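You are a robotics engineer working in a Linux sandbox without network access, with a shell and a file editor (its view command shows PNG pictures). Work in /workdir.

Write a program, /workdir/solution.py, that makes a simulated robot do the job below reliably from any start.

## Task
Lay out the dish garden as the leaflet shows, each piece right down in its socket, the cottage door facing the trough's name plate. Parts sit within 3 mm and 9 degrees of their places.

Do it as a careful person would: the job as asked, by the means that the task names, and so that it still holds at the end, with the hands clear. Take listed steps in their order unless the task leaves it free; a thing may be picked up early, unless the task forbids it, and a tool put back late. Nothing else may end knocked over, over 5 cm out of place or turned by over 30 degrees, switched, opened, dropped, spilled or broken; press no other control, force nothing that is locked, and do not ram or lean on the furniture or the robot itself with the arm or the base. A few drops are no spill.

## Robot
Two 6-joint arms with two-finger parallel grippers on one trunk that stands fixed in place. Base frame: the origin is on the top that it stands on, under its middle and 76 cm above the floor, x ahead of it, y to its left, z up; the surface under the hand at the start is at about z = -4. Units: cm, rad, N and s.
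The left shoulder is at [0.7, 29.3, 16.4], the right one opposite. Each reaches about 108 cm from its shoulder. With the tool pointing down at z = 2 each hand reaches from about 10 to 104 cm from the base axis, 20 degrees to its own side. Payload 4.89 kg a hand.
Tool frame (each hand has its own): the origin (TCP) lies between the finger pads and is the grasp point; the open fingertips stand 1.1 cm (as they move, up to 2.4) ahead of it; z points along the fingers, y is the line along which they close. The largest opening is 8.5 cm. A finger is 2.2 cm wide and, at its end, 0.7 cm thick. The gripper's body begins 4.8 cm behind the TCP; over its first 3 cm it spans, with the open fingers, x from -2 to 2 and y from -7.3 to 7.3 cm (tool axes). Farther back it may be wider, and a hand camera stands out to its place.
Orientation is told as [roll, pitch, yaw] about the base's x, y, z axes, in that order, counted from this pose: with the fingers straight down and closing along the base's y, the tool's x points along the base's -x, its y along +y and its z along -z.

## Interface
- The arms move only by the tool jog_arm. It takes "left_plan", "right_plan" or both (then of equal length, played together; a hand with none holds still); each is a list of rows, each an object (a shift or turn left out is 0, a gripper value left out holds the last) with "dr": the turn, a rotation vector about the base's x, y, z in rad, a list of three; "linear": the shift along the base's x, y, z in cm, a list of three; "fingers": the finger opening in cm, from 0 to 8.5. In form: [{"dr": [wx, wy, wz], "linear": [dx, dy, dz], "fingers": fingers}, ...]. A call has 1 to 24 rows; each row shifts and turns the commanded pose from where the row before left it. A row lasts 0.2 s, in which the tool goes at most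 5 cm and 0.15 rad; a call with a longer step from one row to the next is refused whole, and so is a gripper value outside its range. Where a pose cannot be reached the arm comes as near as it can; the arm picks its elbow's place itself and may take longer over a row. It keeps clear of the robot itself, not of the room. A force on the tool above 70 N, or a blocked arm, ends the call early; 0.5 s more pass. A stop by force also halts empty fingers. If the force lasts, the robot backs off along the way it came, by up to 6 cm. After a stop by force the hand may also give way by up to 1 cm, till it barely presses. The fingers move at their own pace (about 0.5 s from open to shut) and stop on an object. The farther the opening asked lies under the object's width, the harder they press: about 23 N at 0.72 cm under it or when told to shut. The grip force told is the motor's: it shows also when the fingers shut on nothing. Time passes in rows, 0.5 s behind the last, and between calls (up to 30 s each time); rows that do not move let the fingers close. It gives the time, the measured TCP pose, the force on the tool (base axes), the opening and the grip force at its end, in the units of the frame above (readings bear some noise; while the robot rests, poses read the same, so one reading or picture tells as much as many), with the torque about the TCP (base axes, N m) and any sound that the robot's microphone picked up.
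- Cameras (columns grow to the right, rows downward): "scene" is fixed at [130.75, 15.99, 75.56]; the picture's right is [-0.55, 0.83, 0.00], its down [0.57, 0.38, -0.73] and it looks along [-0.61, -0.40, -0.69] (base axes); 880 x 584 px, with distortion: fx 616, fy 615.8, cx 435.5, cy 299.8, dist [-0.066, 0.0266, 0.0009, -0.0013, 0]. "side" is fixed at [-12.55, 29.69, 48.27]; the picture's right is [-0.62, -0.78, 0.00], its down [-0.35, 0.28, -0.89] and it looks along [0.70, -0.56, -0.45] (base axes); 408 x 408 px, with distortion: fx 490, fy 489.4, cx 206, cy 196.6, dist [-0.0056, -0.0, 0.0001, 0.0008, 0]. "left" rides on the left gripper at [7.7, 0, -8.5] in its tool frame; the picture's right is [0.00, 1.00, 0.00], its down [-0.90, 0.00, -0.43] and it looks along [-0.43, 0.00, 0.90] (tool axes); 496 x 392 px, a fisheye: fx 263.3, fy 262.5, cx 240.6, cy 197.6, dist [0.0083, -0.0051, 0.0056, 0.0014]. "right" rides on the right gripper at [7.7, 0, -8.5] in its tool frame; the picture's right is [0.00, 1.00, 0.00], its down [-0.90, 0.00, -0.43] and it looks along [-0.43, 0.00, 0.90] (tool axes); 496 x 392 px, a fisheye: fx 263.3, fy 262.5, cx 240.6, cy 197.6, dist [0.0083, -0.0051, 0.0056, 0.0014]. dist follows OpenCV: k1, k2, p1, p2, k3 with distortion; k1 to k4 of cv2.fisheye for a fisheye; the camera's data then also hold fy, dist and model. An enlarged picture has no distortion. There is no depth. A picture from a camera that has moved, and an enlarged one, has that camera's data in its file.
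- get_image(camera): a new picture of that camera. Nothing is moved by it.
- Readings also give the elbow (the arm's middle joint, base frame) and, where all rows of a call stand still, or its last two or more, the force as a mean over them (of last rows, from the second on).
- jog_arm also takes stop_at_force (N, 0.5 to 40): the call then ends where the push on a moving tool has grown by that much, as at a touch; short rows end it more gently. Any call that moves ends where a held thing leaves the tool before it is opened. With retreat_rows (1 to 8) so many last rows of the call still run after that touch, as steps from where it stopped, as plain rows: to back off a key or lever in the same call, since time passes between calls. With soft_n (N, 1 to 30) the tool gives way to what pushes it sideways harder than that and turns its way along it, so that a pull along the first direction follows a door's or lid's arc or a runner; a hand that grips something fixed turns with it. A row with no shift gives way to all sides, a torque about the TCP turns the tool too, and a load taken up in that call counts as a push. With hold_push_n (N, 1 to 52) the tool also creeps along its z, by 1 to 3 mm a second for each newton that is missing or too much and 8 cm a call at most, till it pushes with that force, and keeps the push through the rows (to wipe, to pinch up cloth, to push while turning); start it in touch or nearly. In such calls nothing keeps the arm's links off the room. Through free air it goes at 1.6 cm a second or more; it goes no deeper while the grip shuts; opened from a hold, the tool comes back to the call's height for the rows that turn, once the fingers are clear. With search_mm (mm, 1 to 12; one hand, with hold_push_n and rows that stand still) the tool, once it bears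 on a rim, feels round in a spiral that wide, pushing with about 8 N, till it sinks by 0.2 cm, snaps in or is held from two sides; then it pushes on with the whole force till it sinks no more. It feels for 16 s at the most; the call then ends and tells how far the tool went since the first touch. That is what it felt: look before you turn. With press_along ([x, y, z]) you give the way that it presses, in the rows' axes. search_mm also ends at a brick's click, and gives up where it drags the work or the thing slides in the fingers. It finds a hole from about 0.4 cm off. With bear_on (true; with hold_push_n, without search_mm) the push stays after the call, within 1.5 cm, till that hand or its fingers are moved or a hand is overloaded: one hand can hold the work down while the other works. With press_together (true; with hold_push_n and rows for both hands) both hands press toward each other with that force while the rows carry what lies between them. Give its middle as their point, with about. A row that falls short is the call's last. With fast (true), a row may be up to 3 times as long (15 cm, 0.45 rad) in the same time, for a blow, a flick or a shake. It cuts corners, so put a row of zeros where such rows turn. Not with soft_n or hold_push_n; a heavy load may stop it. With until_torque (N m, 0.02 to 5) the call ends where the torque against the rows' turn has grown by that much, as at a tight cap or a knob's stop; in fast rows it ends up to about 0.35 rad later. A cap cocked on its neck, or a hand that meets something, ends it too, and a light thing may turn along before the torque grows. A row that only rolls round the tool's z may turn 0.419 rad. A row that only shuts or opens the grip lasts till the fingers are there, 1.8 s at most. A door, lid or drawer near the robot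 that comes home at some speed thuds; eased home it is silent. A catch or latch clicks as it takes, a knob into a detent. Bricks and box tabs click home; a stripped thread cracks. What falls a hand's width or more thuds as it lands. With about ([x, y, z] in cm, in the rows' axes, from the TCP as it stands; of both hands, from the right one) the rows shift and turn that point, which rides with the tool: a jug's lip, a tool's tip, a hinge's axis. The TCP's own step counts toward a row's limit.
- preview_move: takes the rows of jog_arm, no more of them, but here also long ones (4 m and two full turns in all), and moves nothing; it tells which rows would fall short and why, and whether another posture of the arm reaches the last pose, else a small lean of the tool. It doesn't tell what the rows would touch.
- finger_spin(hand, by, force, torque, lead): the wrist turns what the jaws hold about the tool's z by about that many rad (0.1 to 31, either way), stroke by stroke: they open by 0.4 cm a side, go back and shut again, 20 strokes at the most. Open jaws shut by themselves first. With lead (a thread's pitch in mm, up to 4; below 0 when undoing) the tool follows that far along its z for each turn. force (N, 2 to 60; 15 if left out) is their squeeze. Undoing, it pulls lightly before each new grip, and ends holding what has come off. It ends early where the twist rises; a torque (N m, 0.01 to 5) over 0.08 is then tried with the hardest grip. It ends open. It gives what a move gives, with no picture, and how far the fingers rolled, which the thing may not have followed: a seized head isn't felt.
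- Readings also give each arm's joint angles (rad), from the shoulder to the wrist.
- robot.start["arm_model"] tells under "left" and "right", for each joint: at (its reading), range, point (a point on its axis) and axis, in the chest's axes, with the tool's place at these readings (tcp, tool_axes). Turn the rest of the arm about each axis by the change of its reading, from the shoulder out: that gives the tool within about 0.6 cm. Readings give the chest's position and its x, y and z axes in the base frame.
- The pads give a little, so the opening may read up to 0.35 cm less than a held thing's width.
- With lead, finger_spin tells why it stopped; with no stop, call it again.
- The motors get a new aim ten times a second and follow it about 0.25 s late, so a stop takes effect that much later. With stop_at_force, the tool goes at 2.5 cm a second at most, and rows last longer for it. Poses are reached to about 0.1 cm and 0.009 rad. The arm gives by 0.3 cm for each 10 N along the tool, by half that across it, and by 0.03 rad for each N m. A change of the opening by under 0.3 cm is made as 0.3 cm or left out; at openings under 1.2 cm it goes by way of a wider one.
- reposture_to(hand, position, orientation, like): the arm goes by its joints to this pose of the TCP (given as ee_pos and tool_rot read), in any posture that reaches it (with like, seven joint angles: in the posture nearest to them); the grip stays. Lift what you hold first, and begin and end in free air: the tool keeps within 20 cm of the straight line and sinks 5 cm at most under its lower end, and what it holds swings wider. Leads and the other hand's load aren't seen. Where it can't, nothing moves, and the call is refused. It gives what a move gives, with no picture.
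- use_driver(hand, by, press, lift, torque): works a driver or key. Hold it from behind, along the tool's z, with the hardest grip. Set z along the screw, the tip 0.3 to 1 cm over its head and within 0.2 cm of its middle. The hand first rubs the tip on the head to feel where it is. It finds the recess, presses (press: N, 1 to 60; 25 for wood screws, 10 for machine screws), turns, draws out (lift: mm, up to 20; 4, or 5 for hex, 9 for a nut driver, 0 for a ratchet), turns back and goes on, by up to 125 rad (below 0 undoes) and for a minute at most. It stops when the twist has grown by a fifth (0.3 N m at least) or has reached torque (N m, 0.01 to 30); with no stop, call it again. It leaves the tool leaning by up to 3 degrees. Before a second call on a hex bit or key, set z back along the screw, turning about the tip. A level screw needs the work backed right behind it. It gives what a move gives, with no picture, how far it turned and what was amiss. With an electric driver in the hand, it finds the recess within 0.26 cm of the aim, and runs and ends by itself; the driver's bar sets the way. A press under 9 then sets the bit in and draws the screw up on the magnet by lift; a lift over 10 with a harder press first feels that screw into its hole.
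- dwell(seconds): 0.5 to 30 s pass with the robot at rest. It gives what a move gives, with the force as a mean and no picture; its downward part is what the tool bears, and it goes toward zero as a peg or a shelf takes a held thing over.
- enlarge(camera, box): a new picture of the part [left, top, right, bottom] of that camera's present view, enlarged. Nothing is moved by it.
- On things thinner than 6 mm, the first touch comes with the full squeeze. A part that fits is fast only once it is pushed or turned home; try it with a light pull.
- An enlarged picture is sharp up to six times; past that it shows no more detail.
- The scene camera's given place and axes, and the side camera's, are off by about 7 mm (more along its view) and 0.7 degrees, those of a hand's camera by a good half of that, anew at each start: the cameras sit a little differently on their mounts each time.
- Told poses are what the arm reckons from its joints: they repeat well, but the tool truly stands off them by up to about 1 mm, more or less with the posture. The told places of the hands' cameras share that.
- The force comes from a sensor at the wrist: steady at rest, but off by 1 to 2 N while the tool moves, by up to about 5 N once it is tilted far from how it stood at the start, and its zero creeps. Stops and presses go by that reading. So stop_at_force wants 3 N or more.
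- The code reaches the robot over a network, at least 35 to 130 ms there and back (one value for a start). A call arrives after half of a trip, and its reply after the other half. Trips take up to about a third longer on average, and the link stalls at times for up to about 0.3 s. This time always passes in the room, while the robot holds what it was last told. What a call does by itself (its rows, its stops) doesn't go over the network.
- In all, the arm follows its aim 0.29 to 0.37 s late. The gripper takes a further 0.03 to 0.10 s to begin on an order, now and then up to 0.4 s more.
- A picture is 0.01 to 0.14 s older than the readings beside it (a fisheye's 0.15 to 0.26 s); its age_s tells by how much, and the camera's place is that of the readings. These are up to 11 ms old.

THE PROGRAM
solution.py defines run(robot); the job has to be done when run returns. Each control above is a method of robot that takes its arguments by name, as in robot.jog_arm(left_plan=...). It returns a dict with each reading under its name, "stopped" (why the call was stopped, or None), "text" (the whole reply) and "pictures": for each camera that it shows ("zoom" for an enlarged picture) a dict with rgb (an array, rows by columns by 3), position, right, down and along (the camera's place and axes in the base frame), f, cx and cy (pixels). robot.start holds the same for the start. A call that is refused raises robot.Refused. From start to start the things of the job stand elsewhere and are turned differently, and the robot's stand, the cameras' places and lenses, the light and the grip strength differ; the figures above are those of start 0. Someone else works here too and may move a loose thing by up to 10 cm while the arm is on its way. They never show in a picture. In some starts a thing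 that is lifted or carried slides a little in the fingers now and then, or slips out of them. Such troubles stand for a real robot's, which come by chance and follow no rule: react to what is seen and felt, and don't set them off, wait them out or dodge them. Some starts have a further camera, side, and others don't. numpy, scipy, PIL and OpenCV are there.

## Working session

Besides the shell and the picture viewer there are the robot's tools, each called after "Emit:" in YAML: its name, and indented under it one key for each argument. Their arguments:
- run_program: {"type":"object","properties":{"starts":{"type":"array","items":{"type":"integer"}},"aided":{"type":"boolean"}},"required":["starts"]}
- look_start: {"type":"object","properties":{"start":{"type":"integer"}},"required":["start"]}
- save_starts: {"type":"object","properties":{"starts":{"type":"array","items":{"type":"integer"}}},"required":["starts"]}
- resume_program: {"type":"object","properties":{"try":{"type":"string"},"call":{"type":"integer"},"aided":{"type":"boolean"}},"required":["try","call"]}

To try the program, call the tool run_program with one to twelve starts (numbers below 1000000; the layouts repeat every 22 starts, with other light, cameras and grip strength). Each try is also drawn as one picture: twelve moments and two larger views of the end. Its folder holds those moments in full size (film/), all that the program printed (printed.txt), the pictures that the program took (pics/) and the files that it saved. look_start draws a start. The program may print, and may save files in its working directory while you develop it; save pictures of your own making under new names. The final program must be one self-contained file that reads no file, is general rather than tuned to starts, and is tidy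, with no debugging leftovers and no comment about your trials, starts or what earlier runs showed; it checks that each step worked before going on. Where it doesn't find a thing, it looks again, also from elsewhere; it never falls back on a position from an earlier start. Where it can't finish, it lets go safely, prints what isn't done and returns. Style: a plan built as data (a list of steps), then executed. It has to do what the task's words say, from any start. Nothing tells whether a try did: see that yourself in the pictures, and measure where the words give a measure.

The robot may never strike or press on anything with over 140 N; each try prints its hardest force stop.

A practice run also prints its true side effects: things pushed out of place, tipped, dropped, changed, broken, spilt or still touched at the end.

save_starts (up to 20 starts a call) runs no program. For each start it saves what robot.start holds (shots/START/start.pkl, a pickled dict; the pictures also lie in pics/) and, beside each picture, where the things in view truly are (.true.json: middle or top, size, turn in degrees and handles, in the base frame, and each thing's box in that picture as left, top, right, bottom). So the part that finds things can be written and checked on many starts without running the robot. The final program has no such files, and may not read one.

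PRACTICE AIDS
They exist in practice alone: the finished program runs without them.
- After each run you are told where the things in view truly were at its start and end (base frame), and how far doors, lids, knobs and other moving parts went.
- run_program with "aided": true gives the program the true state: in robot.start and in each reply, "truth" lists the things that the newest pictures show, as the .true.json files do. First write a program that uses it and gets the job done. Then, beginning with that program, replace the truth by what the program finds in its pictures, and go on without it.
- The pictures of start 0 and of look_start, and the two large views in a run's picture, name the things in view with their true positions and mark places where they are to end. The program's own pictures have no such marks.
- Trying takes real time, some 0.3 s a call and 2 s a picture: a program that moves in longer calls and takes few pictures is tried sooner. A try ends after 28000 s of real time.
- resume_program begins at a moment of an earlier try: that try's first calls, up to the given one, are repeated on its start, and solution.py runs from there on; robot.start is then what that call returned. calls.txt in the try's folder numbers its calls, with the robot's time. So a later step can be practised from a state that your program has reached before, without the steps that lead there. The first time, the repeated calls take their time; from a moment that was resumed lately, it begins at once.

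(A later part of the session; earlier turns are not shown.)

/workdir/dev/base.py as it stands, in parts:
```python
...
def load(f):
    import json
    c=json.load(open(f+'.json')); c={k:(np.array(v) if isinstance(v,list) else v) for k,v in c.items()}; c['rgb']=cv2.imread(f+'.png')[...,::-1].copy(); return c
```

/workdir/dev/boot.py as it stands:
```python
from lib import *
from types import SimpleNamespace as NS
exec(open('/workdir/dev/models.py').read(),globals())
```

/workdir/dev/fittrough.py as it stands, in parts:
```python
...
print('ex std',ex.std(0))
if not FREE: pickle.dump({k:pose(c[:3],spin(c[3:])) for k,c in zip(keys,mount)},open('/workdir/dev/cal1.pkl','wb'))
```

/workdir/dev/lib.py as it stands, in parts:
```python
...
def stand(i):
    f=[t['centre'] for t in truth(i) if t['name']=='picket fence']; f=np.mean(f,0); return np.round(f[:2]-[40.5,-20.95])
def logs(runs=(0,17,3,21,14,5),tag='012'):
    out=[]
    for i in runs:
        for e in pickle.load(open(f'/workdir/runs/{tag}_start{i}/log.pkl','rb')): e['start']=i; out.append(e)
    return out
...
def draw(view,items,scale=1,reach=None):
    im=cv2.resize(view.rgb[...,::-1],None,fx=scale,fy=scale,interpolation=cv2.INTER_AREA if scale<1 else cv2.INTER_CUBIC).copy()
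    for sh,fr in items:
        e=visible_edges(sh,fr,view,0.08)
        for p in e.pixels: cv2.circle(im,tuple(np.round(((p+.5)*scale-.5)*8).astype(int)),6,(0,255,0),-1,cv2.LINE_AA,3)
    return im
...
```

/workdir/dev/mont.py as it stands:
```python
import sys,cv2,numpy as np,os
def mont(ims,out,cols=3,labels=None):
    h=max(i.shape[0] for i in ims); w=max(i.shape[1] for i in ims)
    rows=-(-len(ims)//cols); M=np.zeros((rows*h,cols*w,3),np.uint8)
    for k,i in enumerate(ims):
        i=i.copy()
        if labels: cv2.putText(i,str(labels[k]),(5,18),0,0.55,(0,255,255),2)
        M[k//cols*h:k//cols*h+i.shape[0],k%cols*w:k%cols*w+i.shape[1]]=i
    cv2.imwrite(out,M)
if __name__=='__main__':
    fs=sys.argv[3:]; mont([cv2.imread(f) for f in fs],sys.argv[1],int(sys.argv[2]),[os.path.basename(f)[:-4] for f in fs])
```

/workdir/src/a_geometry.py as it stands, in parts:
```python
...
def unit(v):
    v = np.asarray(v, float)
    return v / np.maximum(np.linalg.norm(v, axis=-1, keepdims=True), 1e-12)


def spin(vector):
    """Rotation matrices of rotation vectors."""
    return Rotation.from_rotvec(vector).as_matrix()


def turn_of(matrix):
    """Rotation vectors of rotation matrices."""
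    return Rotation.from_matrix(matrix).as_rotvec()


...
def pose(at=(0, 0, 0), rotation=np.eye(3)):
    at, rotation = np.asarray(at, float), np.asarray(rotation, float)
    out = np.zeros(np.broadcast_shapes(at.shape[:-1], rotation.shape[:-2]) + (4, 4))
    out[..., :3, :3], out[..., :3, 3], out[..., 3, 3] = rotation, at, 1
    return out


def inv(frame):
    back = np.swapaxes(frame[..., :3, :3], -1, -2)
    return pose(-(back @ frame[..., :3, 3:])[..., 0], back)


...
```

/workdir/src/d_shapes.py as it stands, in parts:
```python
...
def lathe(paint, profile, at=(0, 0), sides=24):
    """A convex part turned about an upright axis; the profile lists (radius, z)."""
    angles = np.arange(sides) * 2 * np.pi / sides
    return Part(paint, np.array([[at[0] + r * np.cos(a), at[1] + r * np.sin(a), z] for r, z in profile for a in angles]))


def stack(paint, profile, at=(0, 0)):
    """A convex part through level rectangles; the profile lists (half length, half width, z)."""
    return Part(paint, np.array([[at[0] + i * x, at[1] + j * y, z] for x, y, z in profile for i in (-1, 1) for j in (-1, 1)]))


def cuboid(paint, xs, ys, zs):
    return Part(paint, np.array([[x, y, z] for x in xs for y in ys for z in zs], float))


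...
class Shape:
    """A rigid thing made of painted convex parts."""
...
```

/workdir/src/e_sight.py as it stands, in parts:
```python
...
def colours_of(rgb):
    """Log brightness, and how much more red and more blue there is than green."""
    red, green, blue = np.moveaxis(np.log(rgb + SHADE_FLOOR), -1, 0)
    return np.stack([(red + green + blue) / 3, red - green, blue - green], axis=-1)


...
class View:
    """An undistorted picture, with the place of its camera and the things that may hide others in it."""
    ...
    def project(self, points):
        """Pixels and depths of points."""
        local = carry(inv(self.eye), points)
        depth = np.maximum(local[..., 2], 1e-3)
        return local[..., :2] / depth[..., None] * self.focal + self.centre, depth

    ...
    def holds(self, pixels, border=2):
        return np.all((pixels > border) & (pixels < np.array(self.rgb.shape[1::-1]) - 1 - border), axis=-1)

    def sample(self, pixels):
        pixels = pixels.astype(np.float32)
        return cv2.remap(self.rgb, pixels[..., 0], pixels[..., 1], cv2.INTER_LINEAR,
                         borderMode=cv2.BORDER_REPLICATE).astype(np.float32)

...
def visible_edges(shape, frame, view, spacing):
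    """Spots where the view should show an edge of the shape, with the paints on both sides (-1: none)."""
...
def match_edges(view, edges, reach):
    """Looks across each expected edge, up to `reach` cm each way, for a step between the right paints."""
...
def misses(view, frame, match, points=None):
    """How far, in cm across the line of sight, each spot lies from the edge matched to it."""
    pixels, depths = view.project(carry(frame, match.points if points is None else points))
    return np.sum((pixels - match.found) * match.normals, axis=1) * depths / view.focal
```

View /workdir/v/a.png

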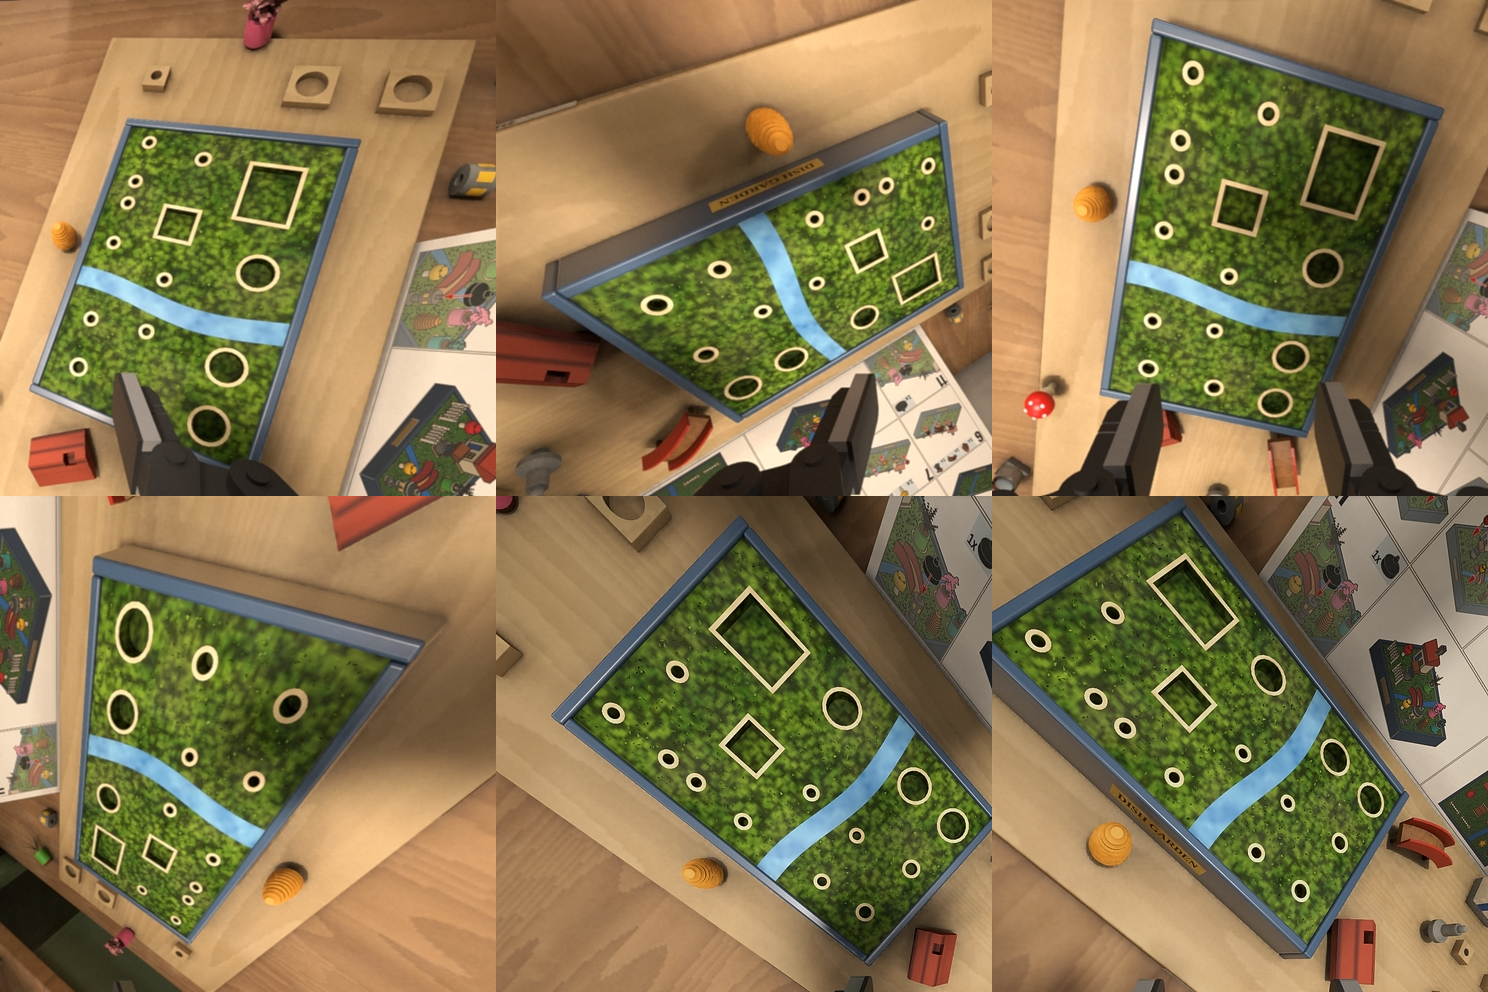

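View /workdir/v/b.png

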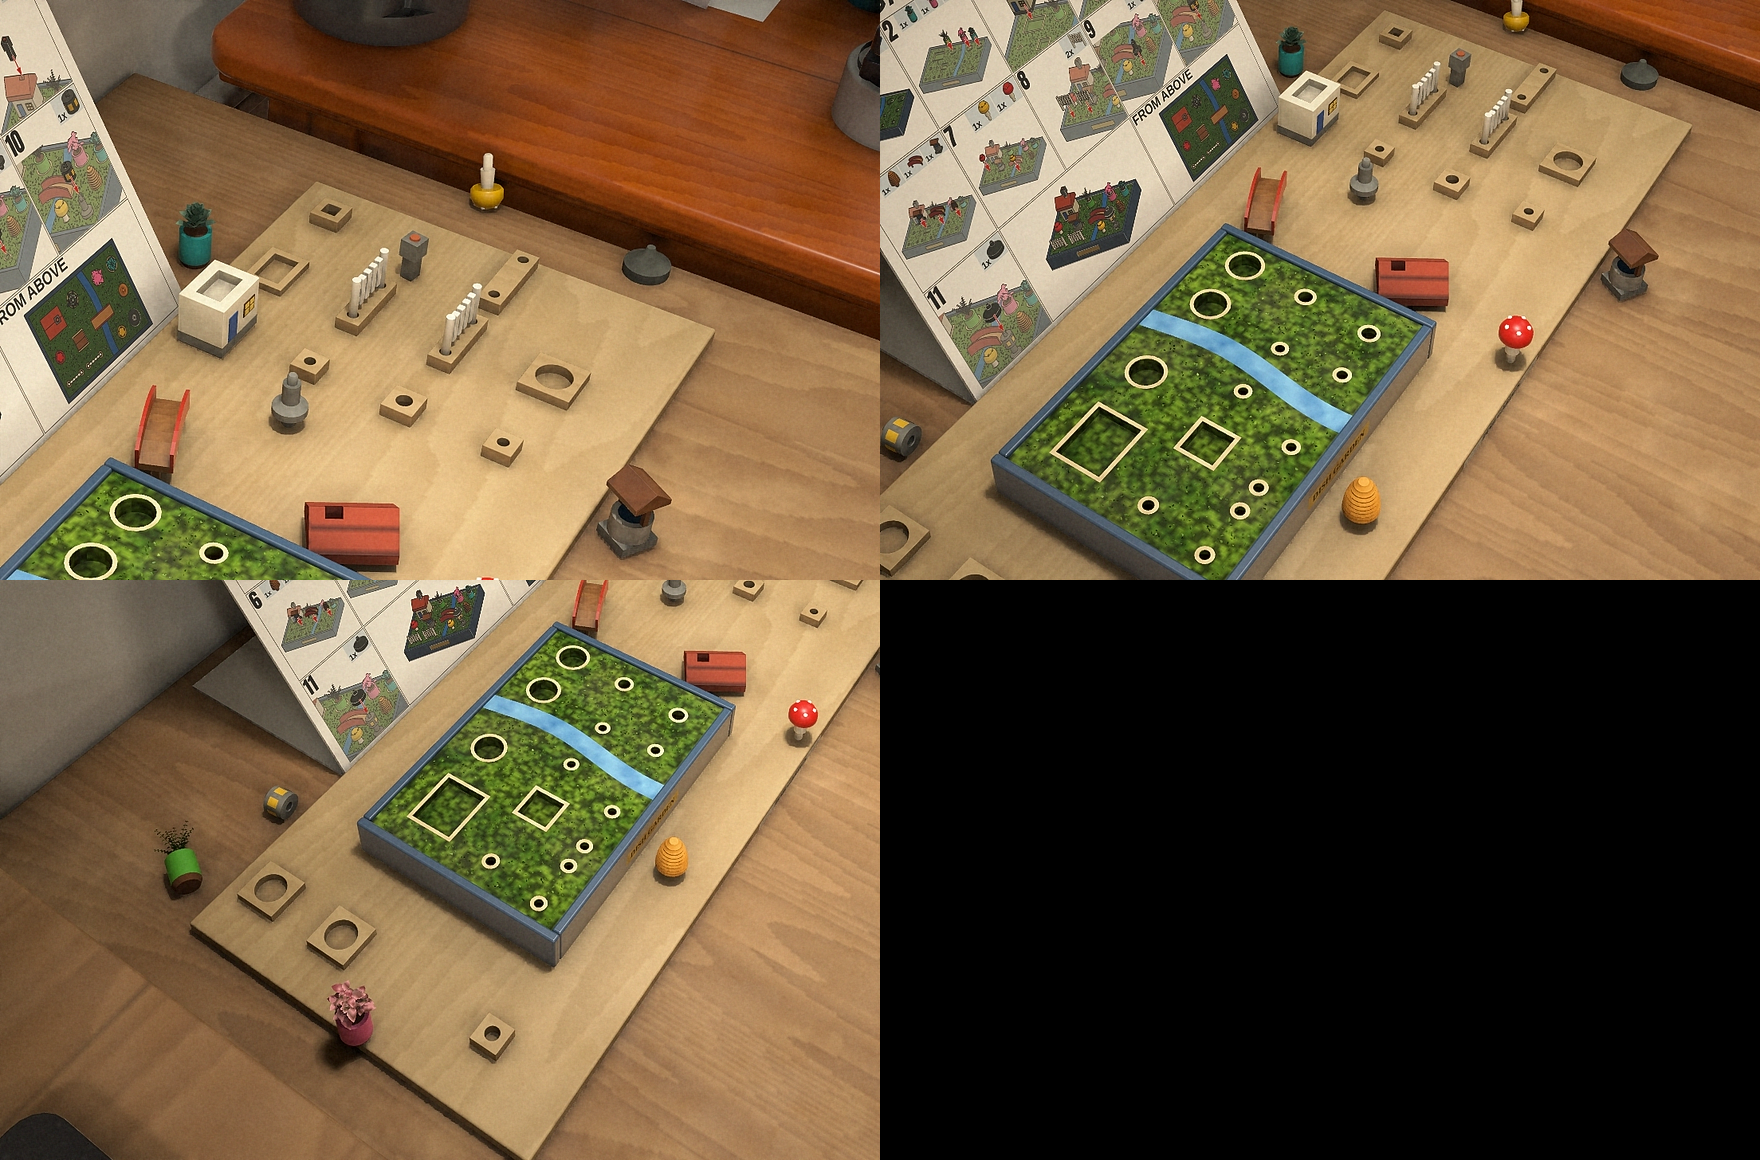

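```bash
cd /workdir/dev; cat > fittrough2.py <<'E'
from boot import *
L=logs(); cal=pickle.load(open('/workdir/dev/cal1.pkl','rb'))
O=np.array([79.8,-19.24,0])
C=dict(ech=(-10.8,-5.6,1.2),nerve=(-6,-5.5,1.2),fern=(2,-5.5,1.2),hive=(-10.6,0,.5),b0=(-5.2,1.2,.3),b1=(-.4,1.2,.3),red=(11,1.4,.35),post=(-10.1,5.8,.5),yel=(-5.6,6.2,.35),f0=(1.8,6.6,.3),f1=(5.8,6.6,.3),f2=(8,6.6,.3),f3=(12,6.6,.3))
Q=dict(cot=(8.7,-4.5,2.3,1.8),well=(4.7,1.7,1.3,1.3))
p0={}
for n,c in {**C,**Q}.items():
    p0[n+'x']=c[0]; p0[n+'y']=c[1]; p0[n+'r']=c[2]
    if n in Q: p0[n+'s']=c[3]
p0.update(w=.38,z=.65,ox=0,oy=0)
def f(p):
    d=vars(p); out=[]
    for n in C: at=(d[n+'x']+p.ox,d[n+'y']+p.oy); out+=[lathe('rim',[(d[n+'r']+p.w,p.z-.02),(d[n+'r']+p.w,p.z)],at),lathe('moss',[(d[n+'r'],p.z-.1),(d[n+'r'],p.z+.003)],at)]
    for n in Q: at=(d[n+'x']+p.ox,d[n+'y']+p.oy); out+=[stack('rim',[(d[n+'r']+p.w,d[n+'s']+p.w,z) for z in(p.z-.02,p.z)],at),stack('moss',[(d[n+'r'],d[n+'s'],z) for z in(p.z-.1,p.z+.003)],at)]
    return out+[cuboid('moss',(-13,13),(-8.6,8.6),(-2,p.z-.005))]
import lib
def fp(view,paints,a,b):
    rim=PAINT_NAMES.index('rim'); s=np.where(paints[:,0]==rim,1,np.where(paints[:,1]==rim,-1,0))[:,None]
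    return 1.0*((a[...,0]-b[...,0])*s>15)
lib.fitting_paints=fp
views=[]
for e in L:
    if e['tag']=='trough': v=View.of(e['cam'],e['pic']); v.mount=cal[e['start'],e['cam']]; v.key=(e['start'],e['cam']); v.T=pose(O+[*stand(e['start']),0]); views.append(v)
keys=sorted({v.key for v in views}); names=list(p0); th0=np.array([p0[k] for k in names]); th=th0.copy(); n=len(th)
mount=np.array([np.r_[cal[k][:3,3],turn_of(cal[k][:3,:3])] for k in keys]); ex=np.zeros((len(views),6)); intr=np.zeros((len(keys),3))
F0=[(v.focal,v.centre.copy()) for v in views]
def setv(k,m,e,i):
    v=views[k]; v.mount=pose(m[:3],spin(m[3:]))@pose(e[:3],spin(e[3:])); v.focal=F0[k][0]*(1+i[0]); v.centre=F0[k][1]+i[1:]
for reach in(.35,.2,.1,.1):
    sh=Shape(f(NS(**dict(zip(names,th))))); D=[]
    for j in range(n):
        t2=th.copy(); t2[j]+=1e-3; D.append((np.vstack([q.corners for q in f(NS(**dict(zip(names,t2))))])-sh.corners)/1e-3)
    D=np.array(D); N=n+9*len(keys)+6*len(views); H=np.zeros((N,N)); g=np.zeros(N); rms=[]
    for k,v in enumerate(views):
        c=keys.index(v.key); setv(k,mount[c],ex[k],intr[c]); e=visible_edges(sh,v.T,v,.25); m=match_edges(v,e,reach)
        dp=D[:,sh.ends[e.edges,0]]*(1-e.shares[:,None])+D[:,sh.ends[e.edges,1]]*e.shares[:,None]
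        r=misses(v,v.T,m); J=[(misses(v,v.T,m,m.points+d*1e-3)-r)/1e-3 for d in dp]
        for j in range(15):
            d=np.zeros(15); d[j]=1e-4; setv(k,mount[c]+d[:6],ex[k]+d[9:],intr[c]+d[6:9]); J.append((misses(v,v.T,m)-r)/1e-4)
        J=np.array(J); w=m.weights/(1+(r/(reach/3))**2)/.03**2; idx=np.r_[:n,n+9*c+np.arange(9),n+9*len(keys)+6*k+np.arange(6)]
        H[np.ix_(idx,idx)]+=(J*w)@J.T; g[idx]+=(J*w)@r; rms.append(np.sqrt((w*r*r).sum()/w.sum()))
    x=np.r_[th-th0,np.c_[mount,intr].ravel(),ex.ravel()]
    S=float(sys.argv[1])
    sg=np.r_[[.3 if k in('w','z','ox','oy') or k[-1] in 'rs' else S for k in names],np.tile([.3,.3,.6,.006,.006,.006,1e-5,1e-3,1e-3],len(keys)),np.tile([.04]*3+[.001]*3,len(views))]
    d=-np.linalg.solve(H+np.diag(sg**-2.),g+x/sg**2); th+=d[:n]; mi=d[n:n+9*len(keys)].reshape(-1,9); mount+=mi[:,:6]; intr+=mi[:,6:]; ex+=d[n+9*len(keys):].reshape(-1,6)
    print(reach,np.mean(rms))
np.set_printoptions(precision=3)
print(', '.join(f'{k}={v:.3f}' for k,v in zip(names,th)))
for k,m,i in zip(keys,mount,intr): print(k,m)
print('ex std',ex.std(0),ex.mean(0), mount.mean(0))
pickle.dump({k:pose(c[:3],spin(c[3:])) for k,c in zip(keys,mount)},open('/workdir/dev/cal2.pkl','wb'))
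E
time python fittrough2.py 0.005
```

```text
0.35 0.0575855954893012
0.2 0.019061332398289655
0.1 0.016004951717054718
0.1 0.015770538046055663
echx=-10.798, echy=-5.600, echr=1.199, nervex=-6.000, nervey=-5.497, nerver=1.198, fernx=2.001, ferny=-5.501, fernr=1.193, hivex=-10.598, hivey=0.004, hiver=0.496, b0x=-5.198, b0y=1.199, b0r=0.305, b1x=-0.401, b1y=1.201, b1r=0.305, redx=11.001, redy=1.402, redr=0.339, postx=-10.094, posty=5.797, postr=0.494, yelx=-5.598, yely=6.200, yelr=0.341, f0x=1.800, f0y=6.601, f0r=0.305, f1x=5.797, f1y=6.598, f1r=0.301, f2x=8.000, f2y=6.595, f2r=0.300, f3x=11.999, f3y=6.599, f3r=0.304, cotx=8.694, coty=-4.496, cotr=2.311, cots=1.812, wellx=4.695, welly=1.700, wellr=1.310, wells=1.312, w=0.383, z=0.667, ox=0.003, oy=-0.035
(0, 'left') [-0.192 -0.01   1.018 -0.002 -0.003  0.001]
(0, 'right') [ 0.097 -0.358 -0.839 -0.    -0.     0.006]
(3, 'left') [ 0.046 -0.313 -1.003 -0.004  0.001 -0.005]
(3, 'right') [-0.095  0.268 -0.018 -0.004  0.    -0.001]
(5, 'left') [-0.103 -0.285 -0.321 -0.006  0.003 -0.007]
(5, 'right') [-0.01   0.    -0.268  0.011 -0.008  0.003]
(14, 'left') [ 0.472  0.27  -0.722  0.    -0.005 -0.   ]
(14, 'right') [-0.217 -0.373 -0.943 -0.006  0.004  0.006]
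(17, 'left') [-0.01   0.333 -0.472  0.005  0.002 -0.002]
(17, 'right') [ 0.25  -0.491  0.661  0.003  0.011 -0.003]
(21, 'left') [ 0.237 -0.279  0.008 -0.    -0.005 -0.004]
(21, 'right') [-0.084 -0.527  0.41   0.005 -0.003 -0.002]
ex std [0.036 0.03  0.03  0.001 0.001 0.001] [ 0.    -0.001 -0.     0.    -0.    -0.   ] [ 0.033 -0.147 -0.207  0.    -0.    -0.001]
real	0m16.571s
user	0m14.661s
sys	0m1.868s
```

```bash
cd /workdir/dev; cat > t11.py <<'E'
from lib import *
from base import proj
L=logs(); cal=pickle.load(open('cal2.pkl','rb'))
O=np.array([79.8,-19.275,0])
def ortho(views,z,xs=(-60,34),ys=(-32,22),S=16):
    out=[]
    for v in views:
        G=np.stack([*np.meshgrid(np.arange(*xs,1/S),np.arange(ys[1],ys[0],-1/S)),np.full((int((ys[1]-ys[0])*S),int((xs[1]-xs[0])*S)),z)],-1)+v.O
        px,d=v.project(G); im=v.sample(px); ok=v.holds(px)&(d>1)
        w=ok*np.clip(v.focal/d/20,0,2)**2
        out.append(np.where(ok[...,None],im,np.nan).astype(np.float16))
    return np.nan_to_num(np.nanmedian(np.array(out),0)).astype(np.uint8)
vs=[]
for e in L:
    if e['cam']!='scene':
        v=View.of(e['cam'],e['pic']); v.mount=cal[e['start'],e['cam']]; v.O=O+[*stand(e['start']),0]; v.tag=e['tag']; vs.append(v)
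print(len(vs))
import warnings; warnings.simplefilter('ignore')
def grid(im,xs,ys,S):
    im=im[...,::-1].copy()
    for x in range(int(np.ceil(xs[0])),int(xs[1])):
        u=int(round((x-xs[0])*S)); 
        if x%2==0: cv2.putText(im,str(x),(u-8,12),0,.4,(255,255,255),1)
        for y in range(int(np.ceil(ys[0])),int(ys[1])):
            w=int(round((ys[1]-y)*S)); cv2.circle(im,(u,w),1,(255,0,0),-1)
            if y%2==0 and x==int(np.ceil(xs[0])): cv2.putText(im,str(y),(2,w+4),0,.4,(255,255,255),1)
    return im
xs,ys,S=(-56,-20),(-18,19),24
tiles=[]
for x0 in range(-56,-20,6):
    col=[]
    for y0 in range(12,-19,-6):
        c=np.array([x0+3,y0+3,-2])
        sel=[v for v in vs if v.holds(v.project(c+v.O)[0],-60) and unit(v.eye[:3,3]-c-v.O)[2]>.6]
        col.append(ortho(sel,-2.0,(x0,x0+6),(y0,y0+6),S) if sel else np.zeros((6*S,6*S,3),np.uint8))
    tiles.append(np.vstack(col))
cv2.imwrite('/workdir/v/a.png',grid(np.hstack(tiles),(-56,-20),(-18,18),S))
sel=[v for v in vs if v.tag=='trough']
cv2.imwrite('/workdir/v/b.png',grid(ortho(sel,-2.0,(10,30),(-18,18),S),(10,30),(-18,18),S))
E
python t11.py
```

```text
240
```

View /workdir/v/a.png

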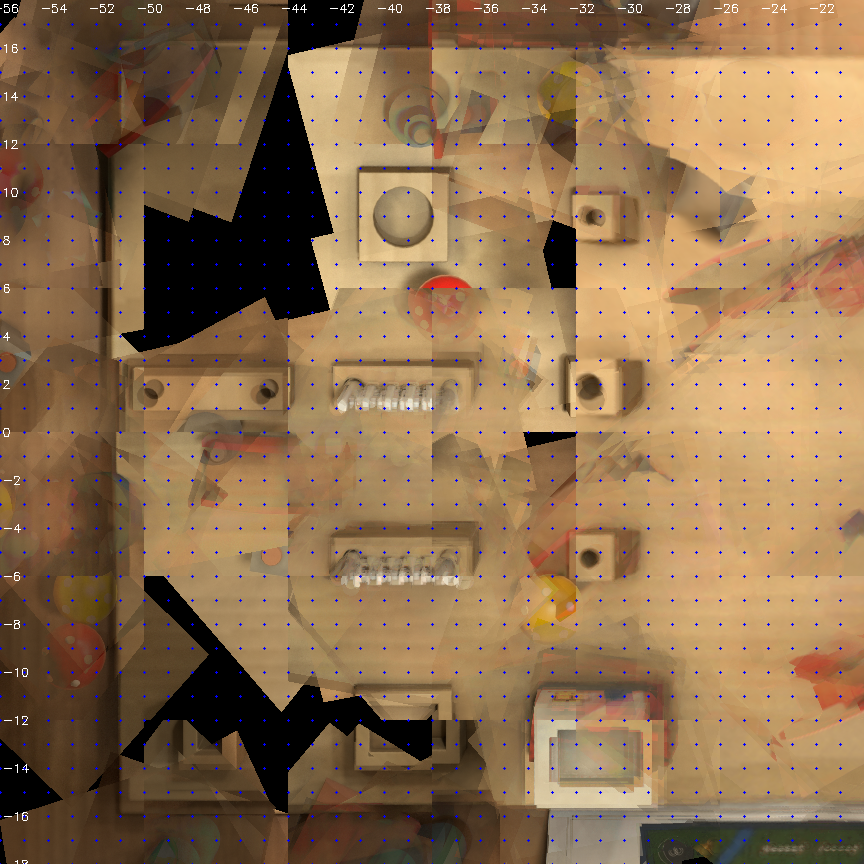

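View /workdir/v/b.png

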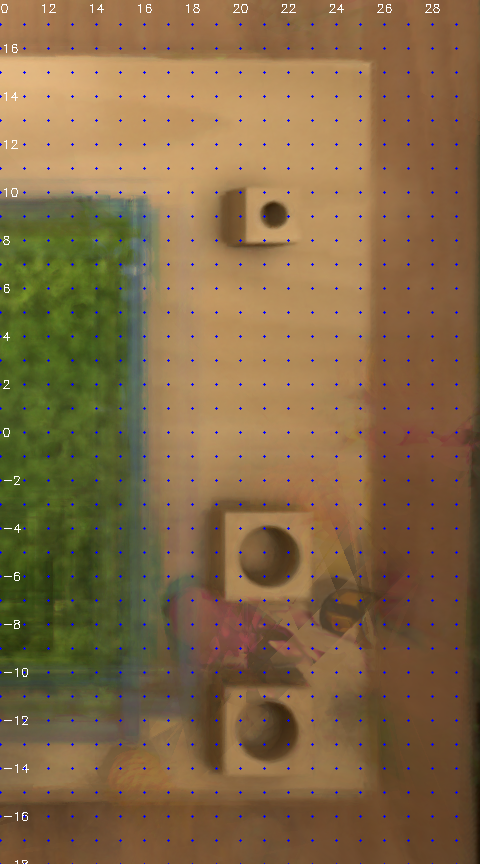

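```bash
cd /workdir/dev; cat > fitroom.py <<'E'
from boot import *
L=logs(); cal=pickle.load(open('/workdir/dev/cal2.pkl','rb'))
O=np.array([79.8,-19.275,0])
H_=dict(chim=(-47.3,-12.3,1.2,1.2,0),well=(-39.3,-12.3,2,2,0),bridge=(-47.3,1.9,3.3,.95,0),f1=(-39.3,1.9,2.9,.95,0),f2=(-39.3,-5.2,2.9,.95,0),ech=(-39.3,9,1.9,1.9,1.28),t1=(-31.3,9,1.05,1.05,.42),post=(-31.3,1.9,1.2,1.2,.58),t2=(-31.3,-5.2,1.05,1.05,.42),hive=(20.7,9,1.2,1.2,.58),p1=(20.7,-5.2,1.9,1.9,1.28),p2=(20.7,-12.3,1.9,1.9,1.28))
p0={}
for n,c in H_.items():
    p0[n+'x'],p0[n+'y'],p0[n+'a'],p0[n+'b']=c[:4]; p0[n+'z']=-1.9
    if c[4]: p0[n+'r']=c[4]
p0.update(bx0=-52.2,bx1=26,by0=-15.7,by1=15.7,tx=13.9,ty=9.6,tz=1.0,ix=13.2,iy=8.9,bz=-2.8)
def f(p):
    d=vars(p); out=[]
    for n,c in H_.items():
        at=(d[n+'x'],d[n+'y']); out.append(stack('deck',[(d[n+'a'],d[n+'b'],z) for z in(-2.8,d[n+'z'])],at))
        if c[4]: out.append(lathe('bore',[(d[n+'r'],-2.5),(d[n+'r'],d[n+'z']+.003)],at,16))
    out+=[cuboid('timber',(p.bx0,p.bx1),(p.by0,p.by1),(-4,p.bz)),stack('blue',[(p.tx,p.ty,z) for z in(-2.8,p.tz)]),stack('moss',[(p.ix,p.iy,z) for z in(-2,p.tz+.003)])]
    return out
views=[]
for e in L:
    if e['cam']!='scene': v=View.of(e['cam'],e['pic']); v.mount=cal[e['start'],e['cam']]; v.T=pose(O+[*stand(e['start']),0]); views.append(v)
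names=list(p0); th0=np.array([p0[k] for k in names]); th=th0.copy(); n=len(th)
for reach in(.6,.4,.25,.15):
    sh=Shape(f(NS(**dict(zip(names,th))))); D=[]
    for j in range(n):
        t2=th.copy(); t2[j]+=1e-3; D.append((np.vstack([q.corners for q in f(NS(**dict(zip(names,t2))))])-sh.corners)/1e-3)
    D=np.array(D); H=np.zeros((n,n)); g=np.zeros(n); rms=[]
    for k,v in enumerate(views):
        e=visible_edges(sh,v.T,v,.3)
        if len(e.points)<3: continue
        m=match_edges(v,e,reach)
        dp=D[:,sh.ends[e.edges,0]]*(1-e.shares[:,None])+D[:,sh.ends[e.edges,1]]*e.shares[:,None]
        r=misses(v,v.T,m); G=np.array([(misses(v,v.T,m,m.points+d*1e-3)-r)/1e-3 for d in np.eye(3)]).T
        J=(dp*G).sum(-1)
        w=m.weights/(1+(r/(reach/3))**2)/.1**2
        H+=(J*w)@J.T; g+=(J*w)@r
    th+=-np.linalg.solve(H+np.eye(n)/.5**2,g+(th-th0)/.5**2)
sd=np.sqrt(np.diag(np.linalg.inv(H+np.eye(n)/.5**2)))
print(', '.join(f'{k}={v:.2f}({s:.2f})' for k,v,s in zip(names,th,sd)))
sh=Shape(f(NS(**dict(zip(names,th)))))
mont([draw(views[k],[(sh,views[k].T)]) for k in(0,1,2,3,24,26)],'/workdir/v/a.png',3)
E
time python fitroom.py
```

```text
chimx=-47.27(0.02), chimy=-12.51(0.02), chima=1.16(0.01), chimb=1.12(0.01), chimz=-1.86(0.01), wellx=-39.24(0.01), welly=-12.48(0.01), wella=1.98(0.01), wellb=1.86(0.01), wellz=-1.99(0.01), bridgex=-47.23(0.01), bridgey=1.82(0.01), bridgea=3.25(0.01), bridgeb=0.86(0.01), bridgez=-1.80(0.01), f1x=-39.25(0.01), f1y=1.90(0.01), f1a=2.85(0.01), f1b=0.86(0.01), f1z=-1.83(0.01), f2x=-39.27(0.01), f2y=-5.21(0.01), f2a=2.86(0.01), f2b=0.86(0.01), f2z=-1.84(0.01), echx=-39.23(0.01), echy=8.99(0.01), echa=1.83(0.01), echb=1.82(0.01), echz=-1.99(0.01), echr=1.26(0.01), t1x=-31.23(0.01), t1y=8.97(0.01), t1a=0.95(0.01), t1b=0.96(0.01), t1z=-1.83(0.02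), t1r=0.35(0.02), postx=-31.23(0.01), posty=1.89(0.01), posta=1.15(0.01), postb=1.13(0.01), postz=-1.80(0.01), postr=0.52(0.01), t2x=-31.27(0.01), t2y=-5.20(0.01), t2a=0.97(0.01), t2b=0.98(0.01), t2z=-1.84(0.01), t2r=0.36(0.01), hivex=20.74(0.02), hivey=9.02(0.01), hivea=1.20(0.01), hiveb=1.13(0.01), hivez=-2.09(0.02), hiver=0.53(0.01), p1x=20.97(0.01), p1y=-5.18(0.00), p1a=1.89(0.01), p1b=1.84(0.00), p1z=-2.03(0.01), p1r=1.24(0.01), p2x=20.87(0.01), p2y=-12.43(0.01), p2a=1.71(0.01), p2b=1.84(0.00), p2z=-1.99(0.01), p2r=1.30(0.01), bx0=-52.19(0.01), bx1=26.50(0.01), by0=-15.90(0.00), by1=15.94(0.00), tx=13.86(0.00), ty=9.40(0.00), tz=0.93(0.00), ix=13.18(0.00), iy=8.70(0.00), bz=-2.79(0.00)
real	0m9.084s
user	0m8.219s
sys	0m0.807s
```

View /workdir/v/a.png

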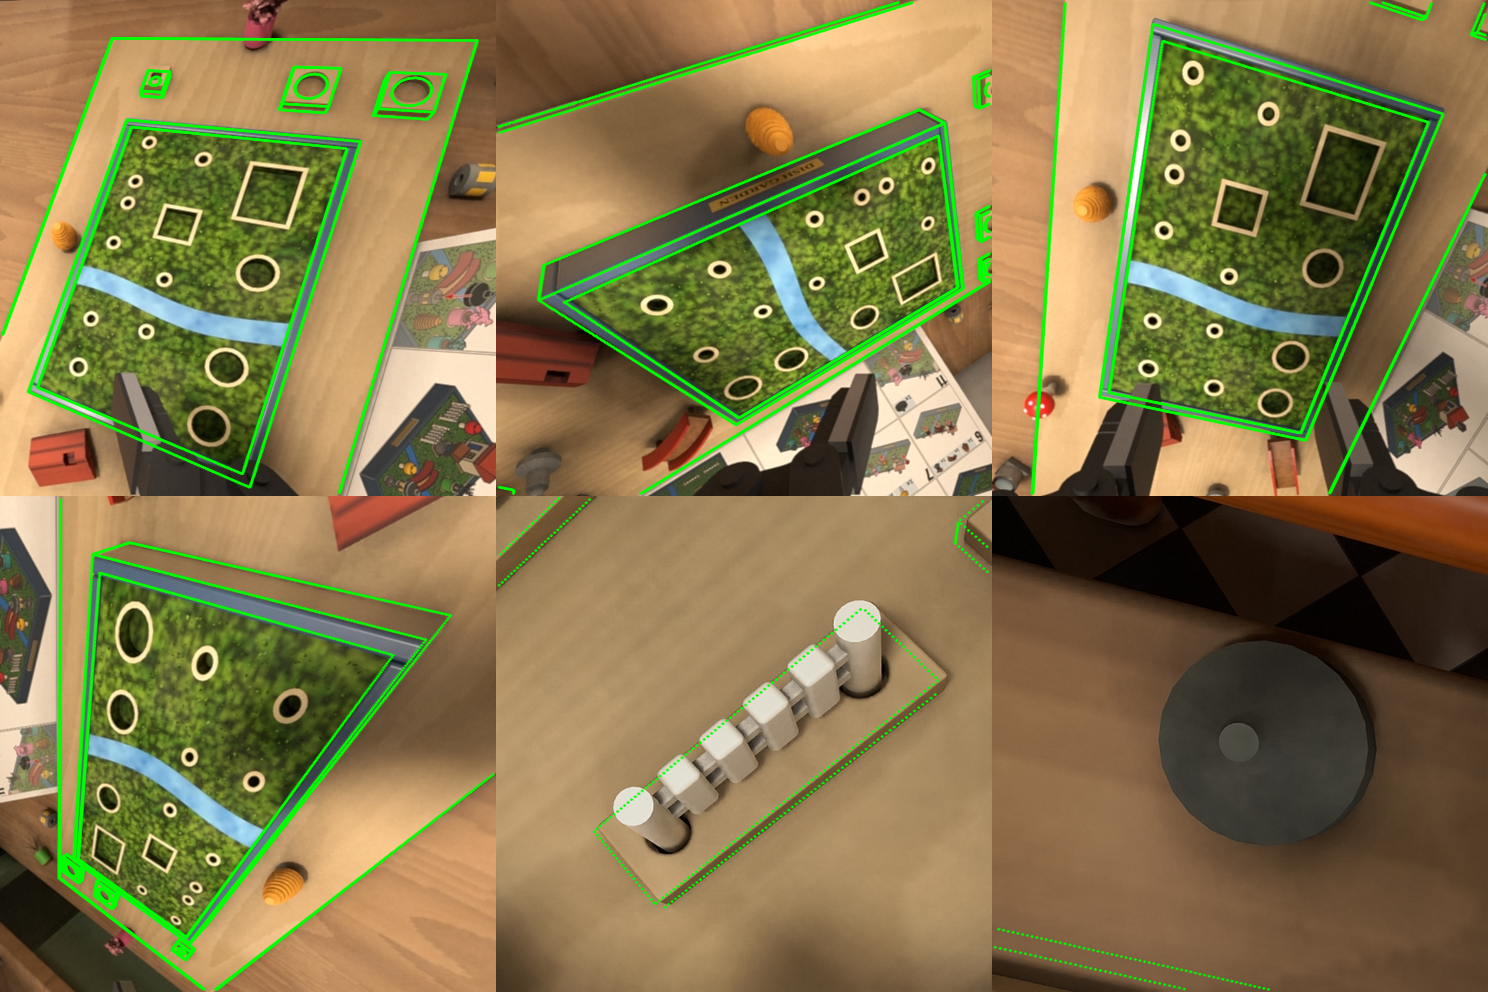

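```bash
cd /workdir/dev; cat > col1.py <<'E'
from lib import *
L=logs(); cal=pickle.load(open('cal2.pkl','rb')); S=pickle.load(open('col0.pkl','rb'))
O=np.array([79.8,-19.275,0]); ref={}
def grid(xs,ys,z): return np.array([[x,y,z] for x in np.arange(*xs,.5) for y in np.arange(*ys,.5)])
regions={'board':np.vstack([grid((-25,24),(11,15),-2.8),grid((-28,-16),(-14,11),-2.8)]),'table':grid((-30,25),(18,30),-4),'moss':grid((-12,12),(-8,8),.6)}
for e in L:
    if e['tag']=='trough' or isinstance(e['tag'],tuple):
        v=View.of(e['cam'],e['pic']); v.mount=cal.get((e['start'],e['cam']),np.eye(4))
        for n,G in regions.items():
            px,d=v.project(G+O+[*stand(e['start']),0]); ok=v.holds(px)
            if ok.sum()>20: ref.setdefault((e['start'],e['cam']),{}).setdefault(n,[]).append(colours_of(v.sample(px[ok][None])[0]))
W={}
for k,r in ref.items():
    print(k,*[f'{n} {np.median(np.vstack(c),0)}' for n,c in r.items()],[float(np.median(c[:,0]).round(2)) for c in r['board']]); W[k]=np.median(np.vstack(r['board']),0)
m=np.mean(list(W.values()),0); print(m)
for n,s in S.items():
    c=np.vstack([x[3] for x in s]); c2=np.vstack([x[3]-W[x[0],x[1]]+m for x in s])
    mad=lambda c:1.48*np.median(abs(c-np.median(c,0)),0)
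    print(f'{n:8}',np.median(c,0),mad(c),'|',np.median(c2,0),mad(c2),np.percentile(c2,[5,95],axis=0).T.ravel())
E
python col1.py
```

```text
(0, 'scene') board [ 5.09  0.19 -0.35] table [ 4.93  0.27 -0.38] moss [ 4.32 -0.21 -0.94] [5.110000133514404, 5.050000190734863, 5.099999904632568]
(0, 'right') board [ 5.08  0.23 -0.36] table [ 4.96  0.31 -0.39] moss [ 4.38 -0.17 -0.95] [5.150000095367432, 4.659999847412109, 5.159999847412109, 5.079999923706055]
(0, 'left') board [ 4.99  0.19 -0.32] table [ 4.79  0.27 -0.35] moss [ 4.26 -0.21 -0.94] [4.96999979019165, 4.989999771118164, 5.03000020980835, 4.949999809265137]
(17, 'scene') board [ 5.1   0.09 -0.28] table [ 4.87  0.17 -0.31] moss [ 4.31 -0.31 -0.86] [5.139999866485596, 5.070000171661377, 5.139999866485596]
(17, 'right') board [ 5.17  0.16 -0.32] table [ 5.01  0.24 -0.36] moss [ 4.37 -0.23 -0.93] [5.079999923706055, 5.019999980926514, 5.260000228881836, 5.079999923706055]
(17, 'left') board [ 5.19  0.13 -0.29] table [ 5.    0.21 -0.32] moss [ 4.47 -0.26 -0.89] [5.159999847412109, 5.210000038146973, 5.159999847412109, 5.179999828338623]
(3, 'scene') board [ 5.15  0.21 -0.4 ] table [ 4.96  0.29 -0.42] moss [ 4.38 -0.19 -0.97] [5.199999809265137, 5.119999885559082, 5.150000095367432]
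(3, 'right') board [ 5.01  0.24 -0.4 ] table [ 4.88  0.32 -0.42] moss [ 4.2  -0.16 -1.02] [5.0, 4.389999866485596, 5.070000171661377, 5.050000190734863]
(3, 'left') board [ 4.97  0.2  -0.39] table [ 4.7   0.28 -0.4 ] moss [ 4.13 -0.2  -1.02] [5.0, 4.980000019073486, 4.980000019073486, 4.880000114440918]
(21, 'scene') board [ 5.18  0.18 -0.34] table [ 4.99  0.27 -0.37] moss [ 4.44 -0.19 -0.91] [5.199999809265137, 5.130000114440918, 5.199999809265137]
(21, 'right') board [ 5.13  0.23 -0.37] table [ 4.96  0.31 -0.4 ] moss [ 4.34 -0.15 -0.98] [5.079999923706055, 4.739999771118164, 5.210000038146973, 5.079999923706055]
(21, 'left') board [ 5.24  0.17 -0.33] table [ 4.92  0.25 -0.34] moss [ 4.41 -0.22 -0.93] [5.199999809265137, 5.28000020980835, 5.230000019073486, 5.239999771118164]
(14, 'scene') board [ 5.02  0.22 -0.37] table [ 4.84  0.3  -0.4 ] moss [ 4.34 -0.17 -0.92] [5.059999942779541, 4.980000019073486, 5.03000020980835]
(14, 'right') board [ 5.08  0.23 -0.37] table [ 4.9   0.31 -0.39] moss [ 4.32 -0.17 -0.97] [5.159999847412109, 4.650000095367432, 5.199999809265137, 5.070000171661377]
(14, 'left') board [ 5.06  0.26 -0.39] table [ 4.79  0.34 -0.41] moss [ 4.3  -0.13 -1.01] [5.03000020980835, 5.190000057220459, 5.0, 4.980000019073486]
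(5, 'scene') board [ 5.1   0.2  -0.39] table [ 4.9   0.28 -0.41] moss [ 4.34 -0.19 -0.97] [5.139999866485596, 5.079999923706055, 5.110000133514404]
(5, 'right') board [ 5.09  0.21 -0.37] table [ 4.92  0.29 -0.4 ] moss [ 4.31 -0.18 -0.98] [5.039999961853027, 4.659999847412109, 5.159999847412109, 5.130000114440918]
(5, 'left') board [ 5.04  0.2  -0.37] table [ 4.71  0.29 -0.4 ] moss [ 4.19 -0.2  -1.01] [5.039999961853027, 5.059999942779541, 4.949999809265137, 5.050000190734863]
[ 5.09  0.2  -0.36]
bg       [ 4.65  0.24 -0.41] [0.51 0.08 0.07] | [ 4.66  0.22 -0.4 ] [0.52 0.05 0.04] [ 3.62  5.19  0.11  0.4  -0.58 -0.25]
plaster  [ 5.13  0.08 -0.19] [0.27 0.03 0.06] | [ 5.1   0.1  -0.19] [0.33 0.03 0.04] [ 4.68  5.49  0.06  0.15 -0.29 -0.15]
recess   [ 4.82  0.09 -0.21] [0.25 0.02 0.04] | [ 4.83  0.11 -0.22] [0.29 0.02 0.04] [ 4.29  5.26  0.08  0.14 -0.27 -0.18]
blue     [ 4.2  -0.13  0.35] [0.32 0.23 0.16] | [ 4.25 -0.11  0.28] [0.26 0.23 0.19] [ 3.73  4.61 -0.41  0.08  0.08  0.46]
amber    [ 4.56  0.24 -0.79] [0.26 0.03 0.13] | [ 4.63  0.25 -0.82] [0.24 0.03 0.13] [ 3.72  4.9   0.22  0.42 -0.97 -0.6 ]
stone    [ 4.39  0.08 -0.17] [0.36 0.05 0.06] | [ 4.4   0.08 -0.16] [0.31 0.04 0.04] [ 3.84  5.04  0.04  0.15 -0.25 -0.1 ]
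brick    [ 4.45  0.79 -0.35] [0.24 0.06 0.07] | [ 4.49  0.8  -0.36] [0.21 0.03 0.04] [ 3.98  4.76  0.64  0.85 -0.43 -0.25]
flue     [ 3.82  0.74 -0.27] [0.37 0.11 0.07] | [ 3.79  0.72 -0.26] [0.33 0.11 0.06] [ 3.18  4.42  0.47  0.96 -0.39 -0.17]
clay     [ 4.66  0.63 -0.53] [0.26 0.06 0.05] | [ 4.64  0.65 -0.55] [0.2  0.03 0.03] [ 3.83  4.87  0.61  0.7  -0.63 -0.51]
red      [ 4.12  1.51 -0.34] [0.48 0.24 0.2 ] | [ 4.15  1.51 -0.33] [0.48 0.24 0.2 ] [ 3.37  5.15  0.3   1.81 -0.68 -0.09]
white    [ 4.93  0.12 -0.21] [0.26 0.05 0.07] | [ 4.95  0.13 -0.21] [0.25 0.04 0.06] [ 4.4   5.49  0.03  0.22 -0.37 -0.1 ]
yellow   [ 4.48  0.29 -1.92] [0.57 0.07 1.18] | [ 4.47  0.29 -1.94] [0.54 0.05 1.14] [ 3.84  5.25  0.04  0.38 -3.31 -0.28]
timber   [ 3.99  0.46 -0.47] [0.34 0.06 0.1 ] | [ 4.06  0.46 -0.46] [0.34 0.05 0.09] [ 3.47  4.55  0.29  0.53 -0.59 -0.26]
water    [ 3.28 -0.16  0.14] [0.43 0.14 0.09] | [ 3.32 -0.15  0.13] [0.39 0.14 0.1 ] [ 2.78  3.63 -0.65 -0.02 -0.03  0.31]
deck     [ 4.67  0.38 -0.48] [0.14 0.04 0.06] | [ 4.69  0.39 -0.5 ] [0.14 0.03 0.08] [ 4.26  4.88  0.34  0.46 -0.62 -0.39]
rail     [ 4.19  0.9  -0.47] [0.36 0.21 0.13] | [ 4.24  0.9  -0.48] [0.37 0.24 0.13] [ 3.73  4.7   0.4   1.19 -0.75 -0.22]
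soil     [ 3.49  0.46 -0.48] [0.55 0.18 0.32] | [ 3.51  0.45 -0.48] [0.54 0.17 0.3 ] [ 2.66  4.62 -0.35  0.72 -1.09 -0.06]
panes    [ 4.19  0.3  -0.71] [0.55 0.15 0.73] | [ 4.2   0.31 -0.76] [0.52 0.12 0.74] [ 3.13  4.61  0.12  0.44 -1.73 -0.2 ]
slate    [ 4.12  0.05 -0.18] [0.42 0.05 0.04] | [ 4.22  0.03 -0.16] [0.4  0.02 0.02] [ 3.45  4.73  0.01  0.1  -0.25 -0.13]
straw    [ 4.44  0.49 -1.13] [0.29 0.05 0.1 ] | [ 4.44  0.47 -1.12] [0.32 0.05 0.09] [ 3.75  4.85  0.4   0.58 -1.53 -0.99]
lime     [ 3.79 -0.45 -1.23] [0.41 0.1  0.15] | [ 3.83 -0.45 -1.22] [0.37 0.1  0.14] [ 3.32  4.42 -0.56 -0.26 -1.42 -0.92]
pink     [4.26 0.85 0.14] [0.31 0.08 0.1 ] | [4.24 0.84 0.14] [0.29 0.06 0.1 ] [ 3.53  4.8   0.45  0.91 -0.2   0.24]
teal     [ 4.11 -0.8  -0.14] [0.31 0.25 0.05] | [ 4.18 -0.79 -0.12] [0.29 0.29 0.05] [ 3.72  4.65 -1.07 -0.2  -0.3  -0.08]
```

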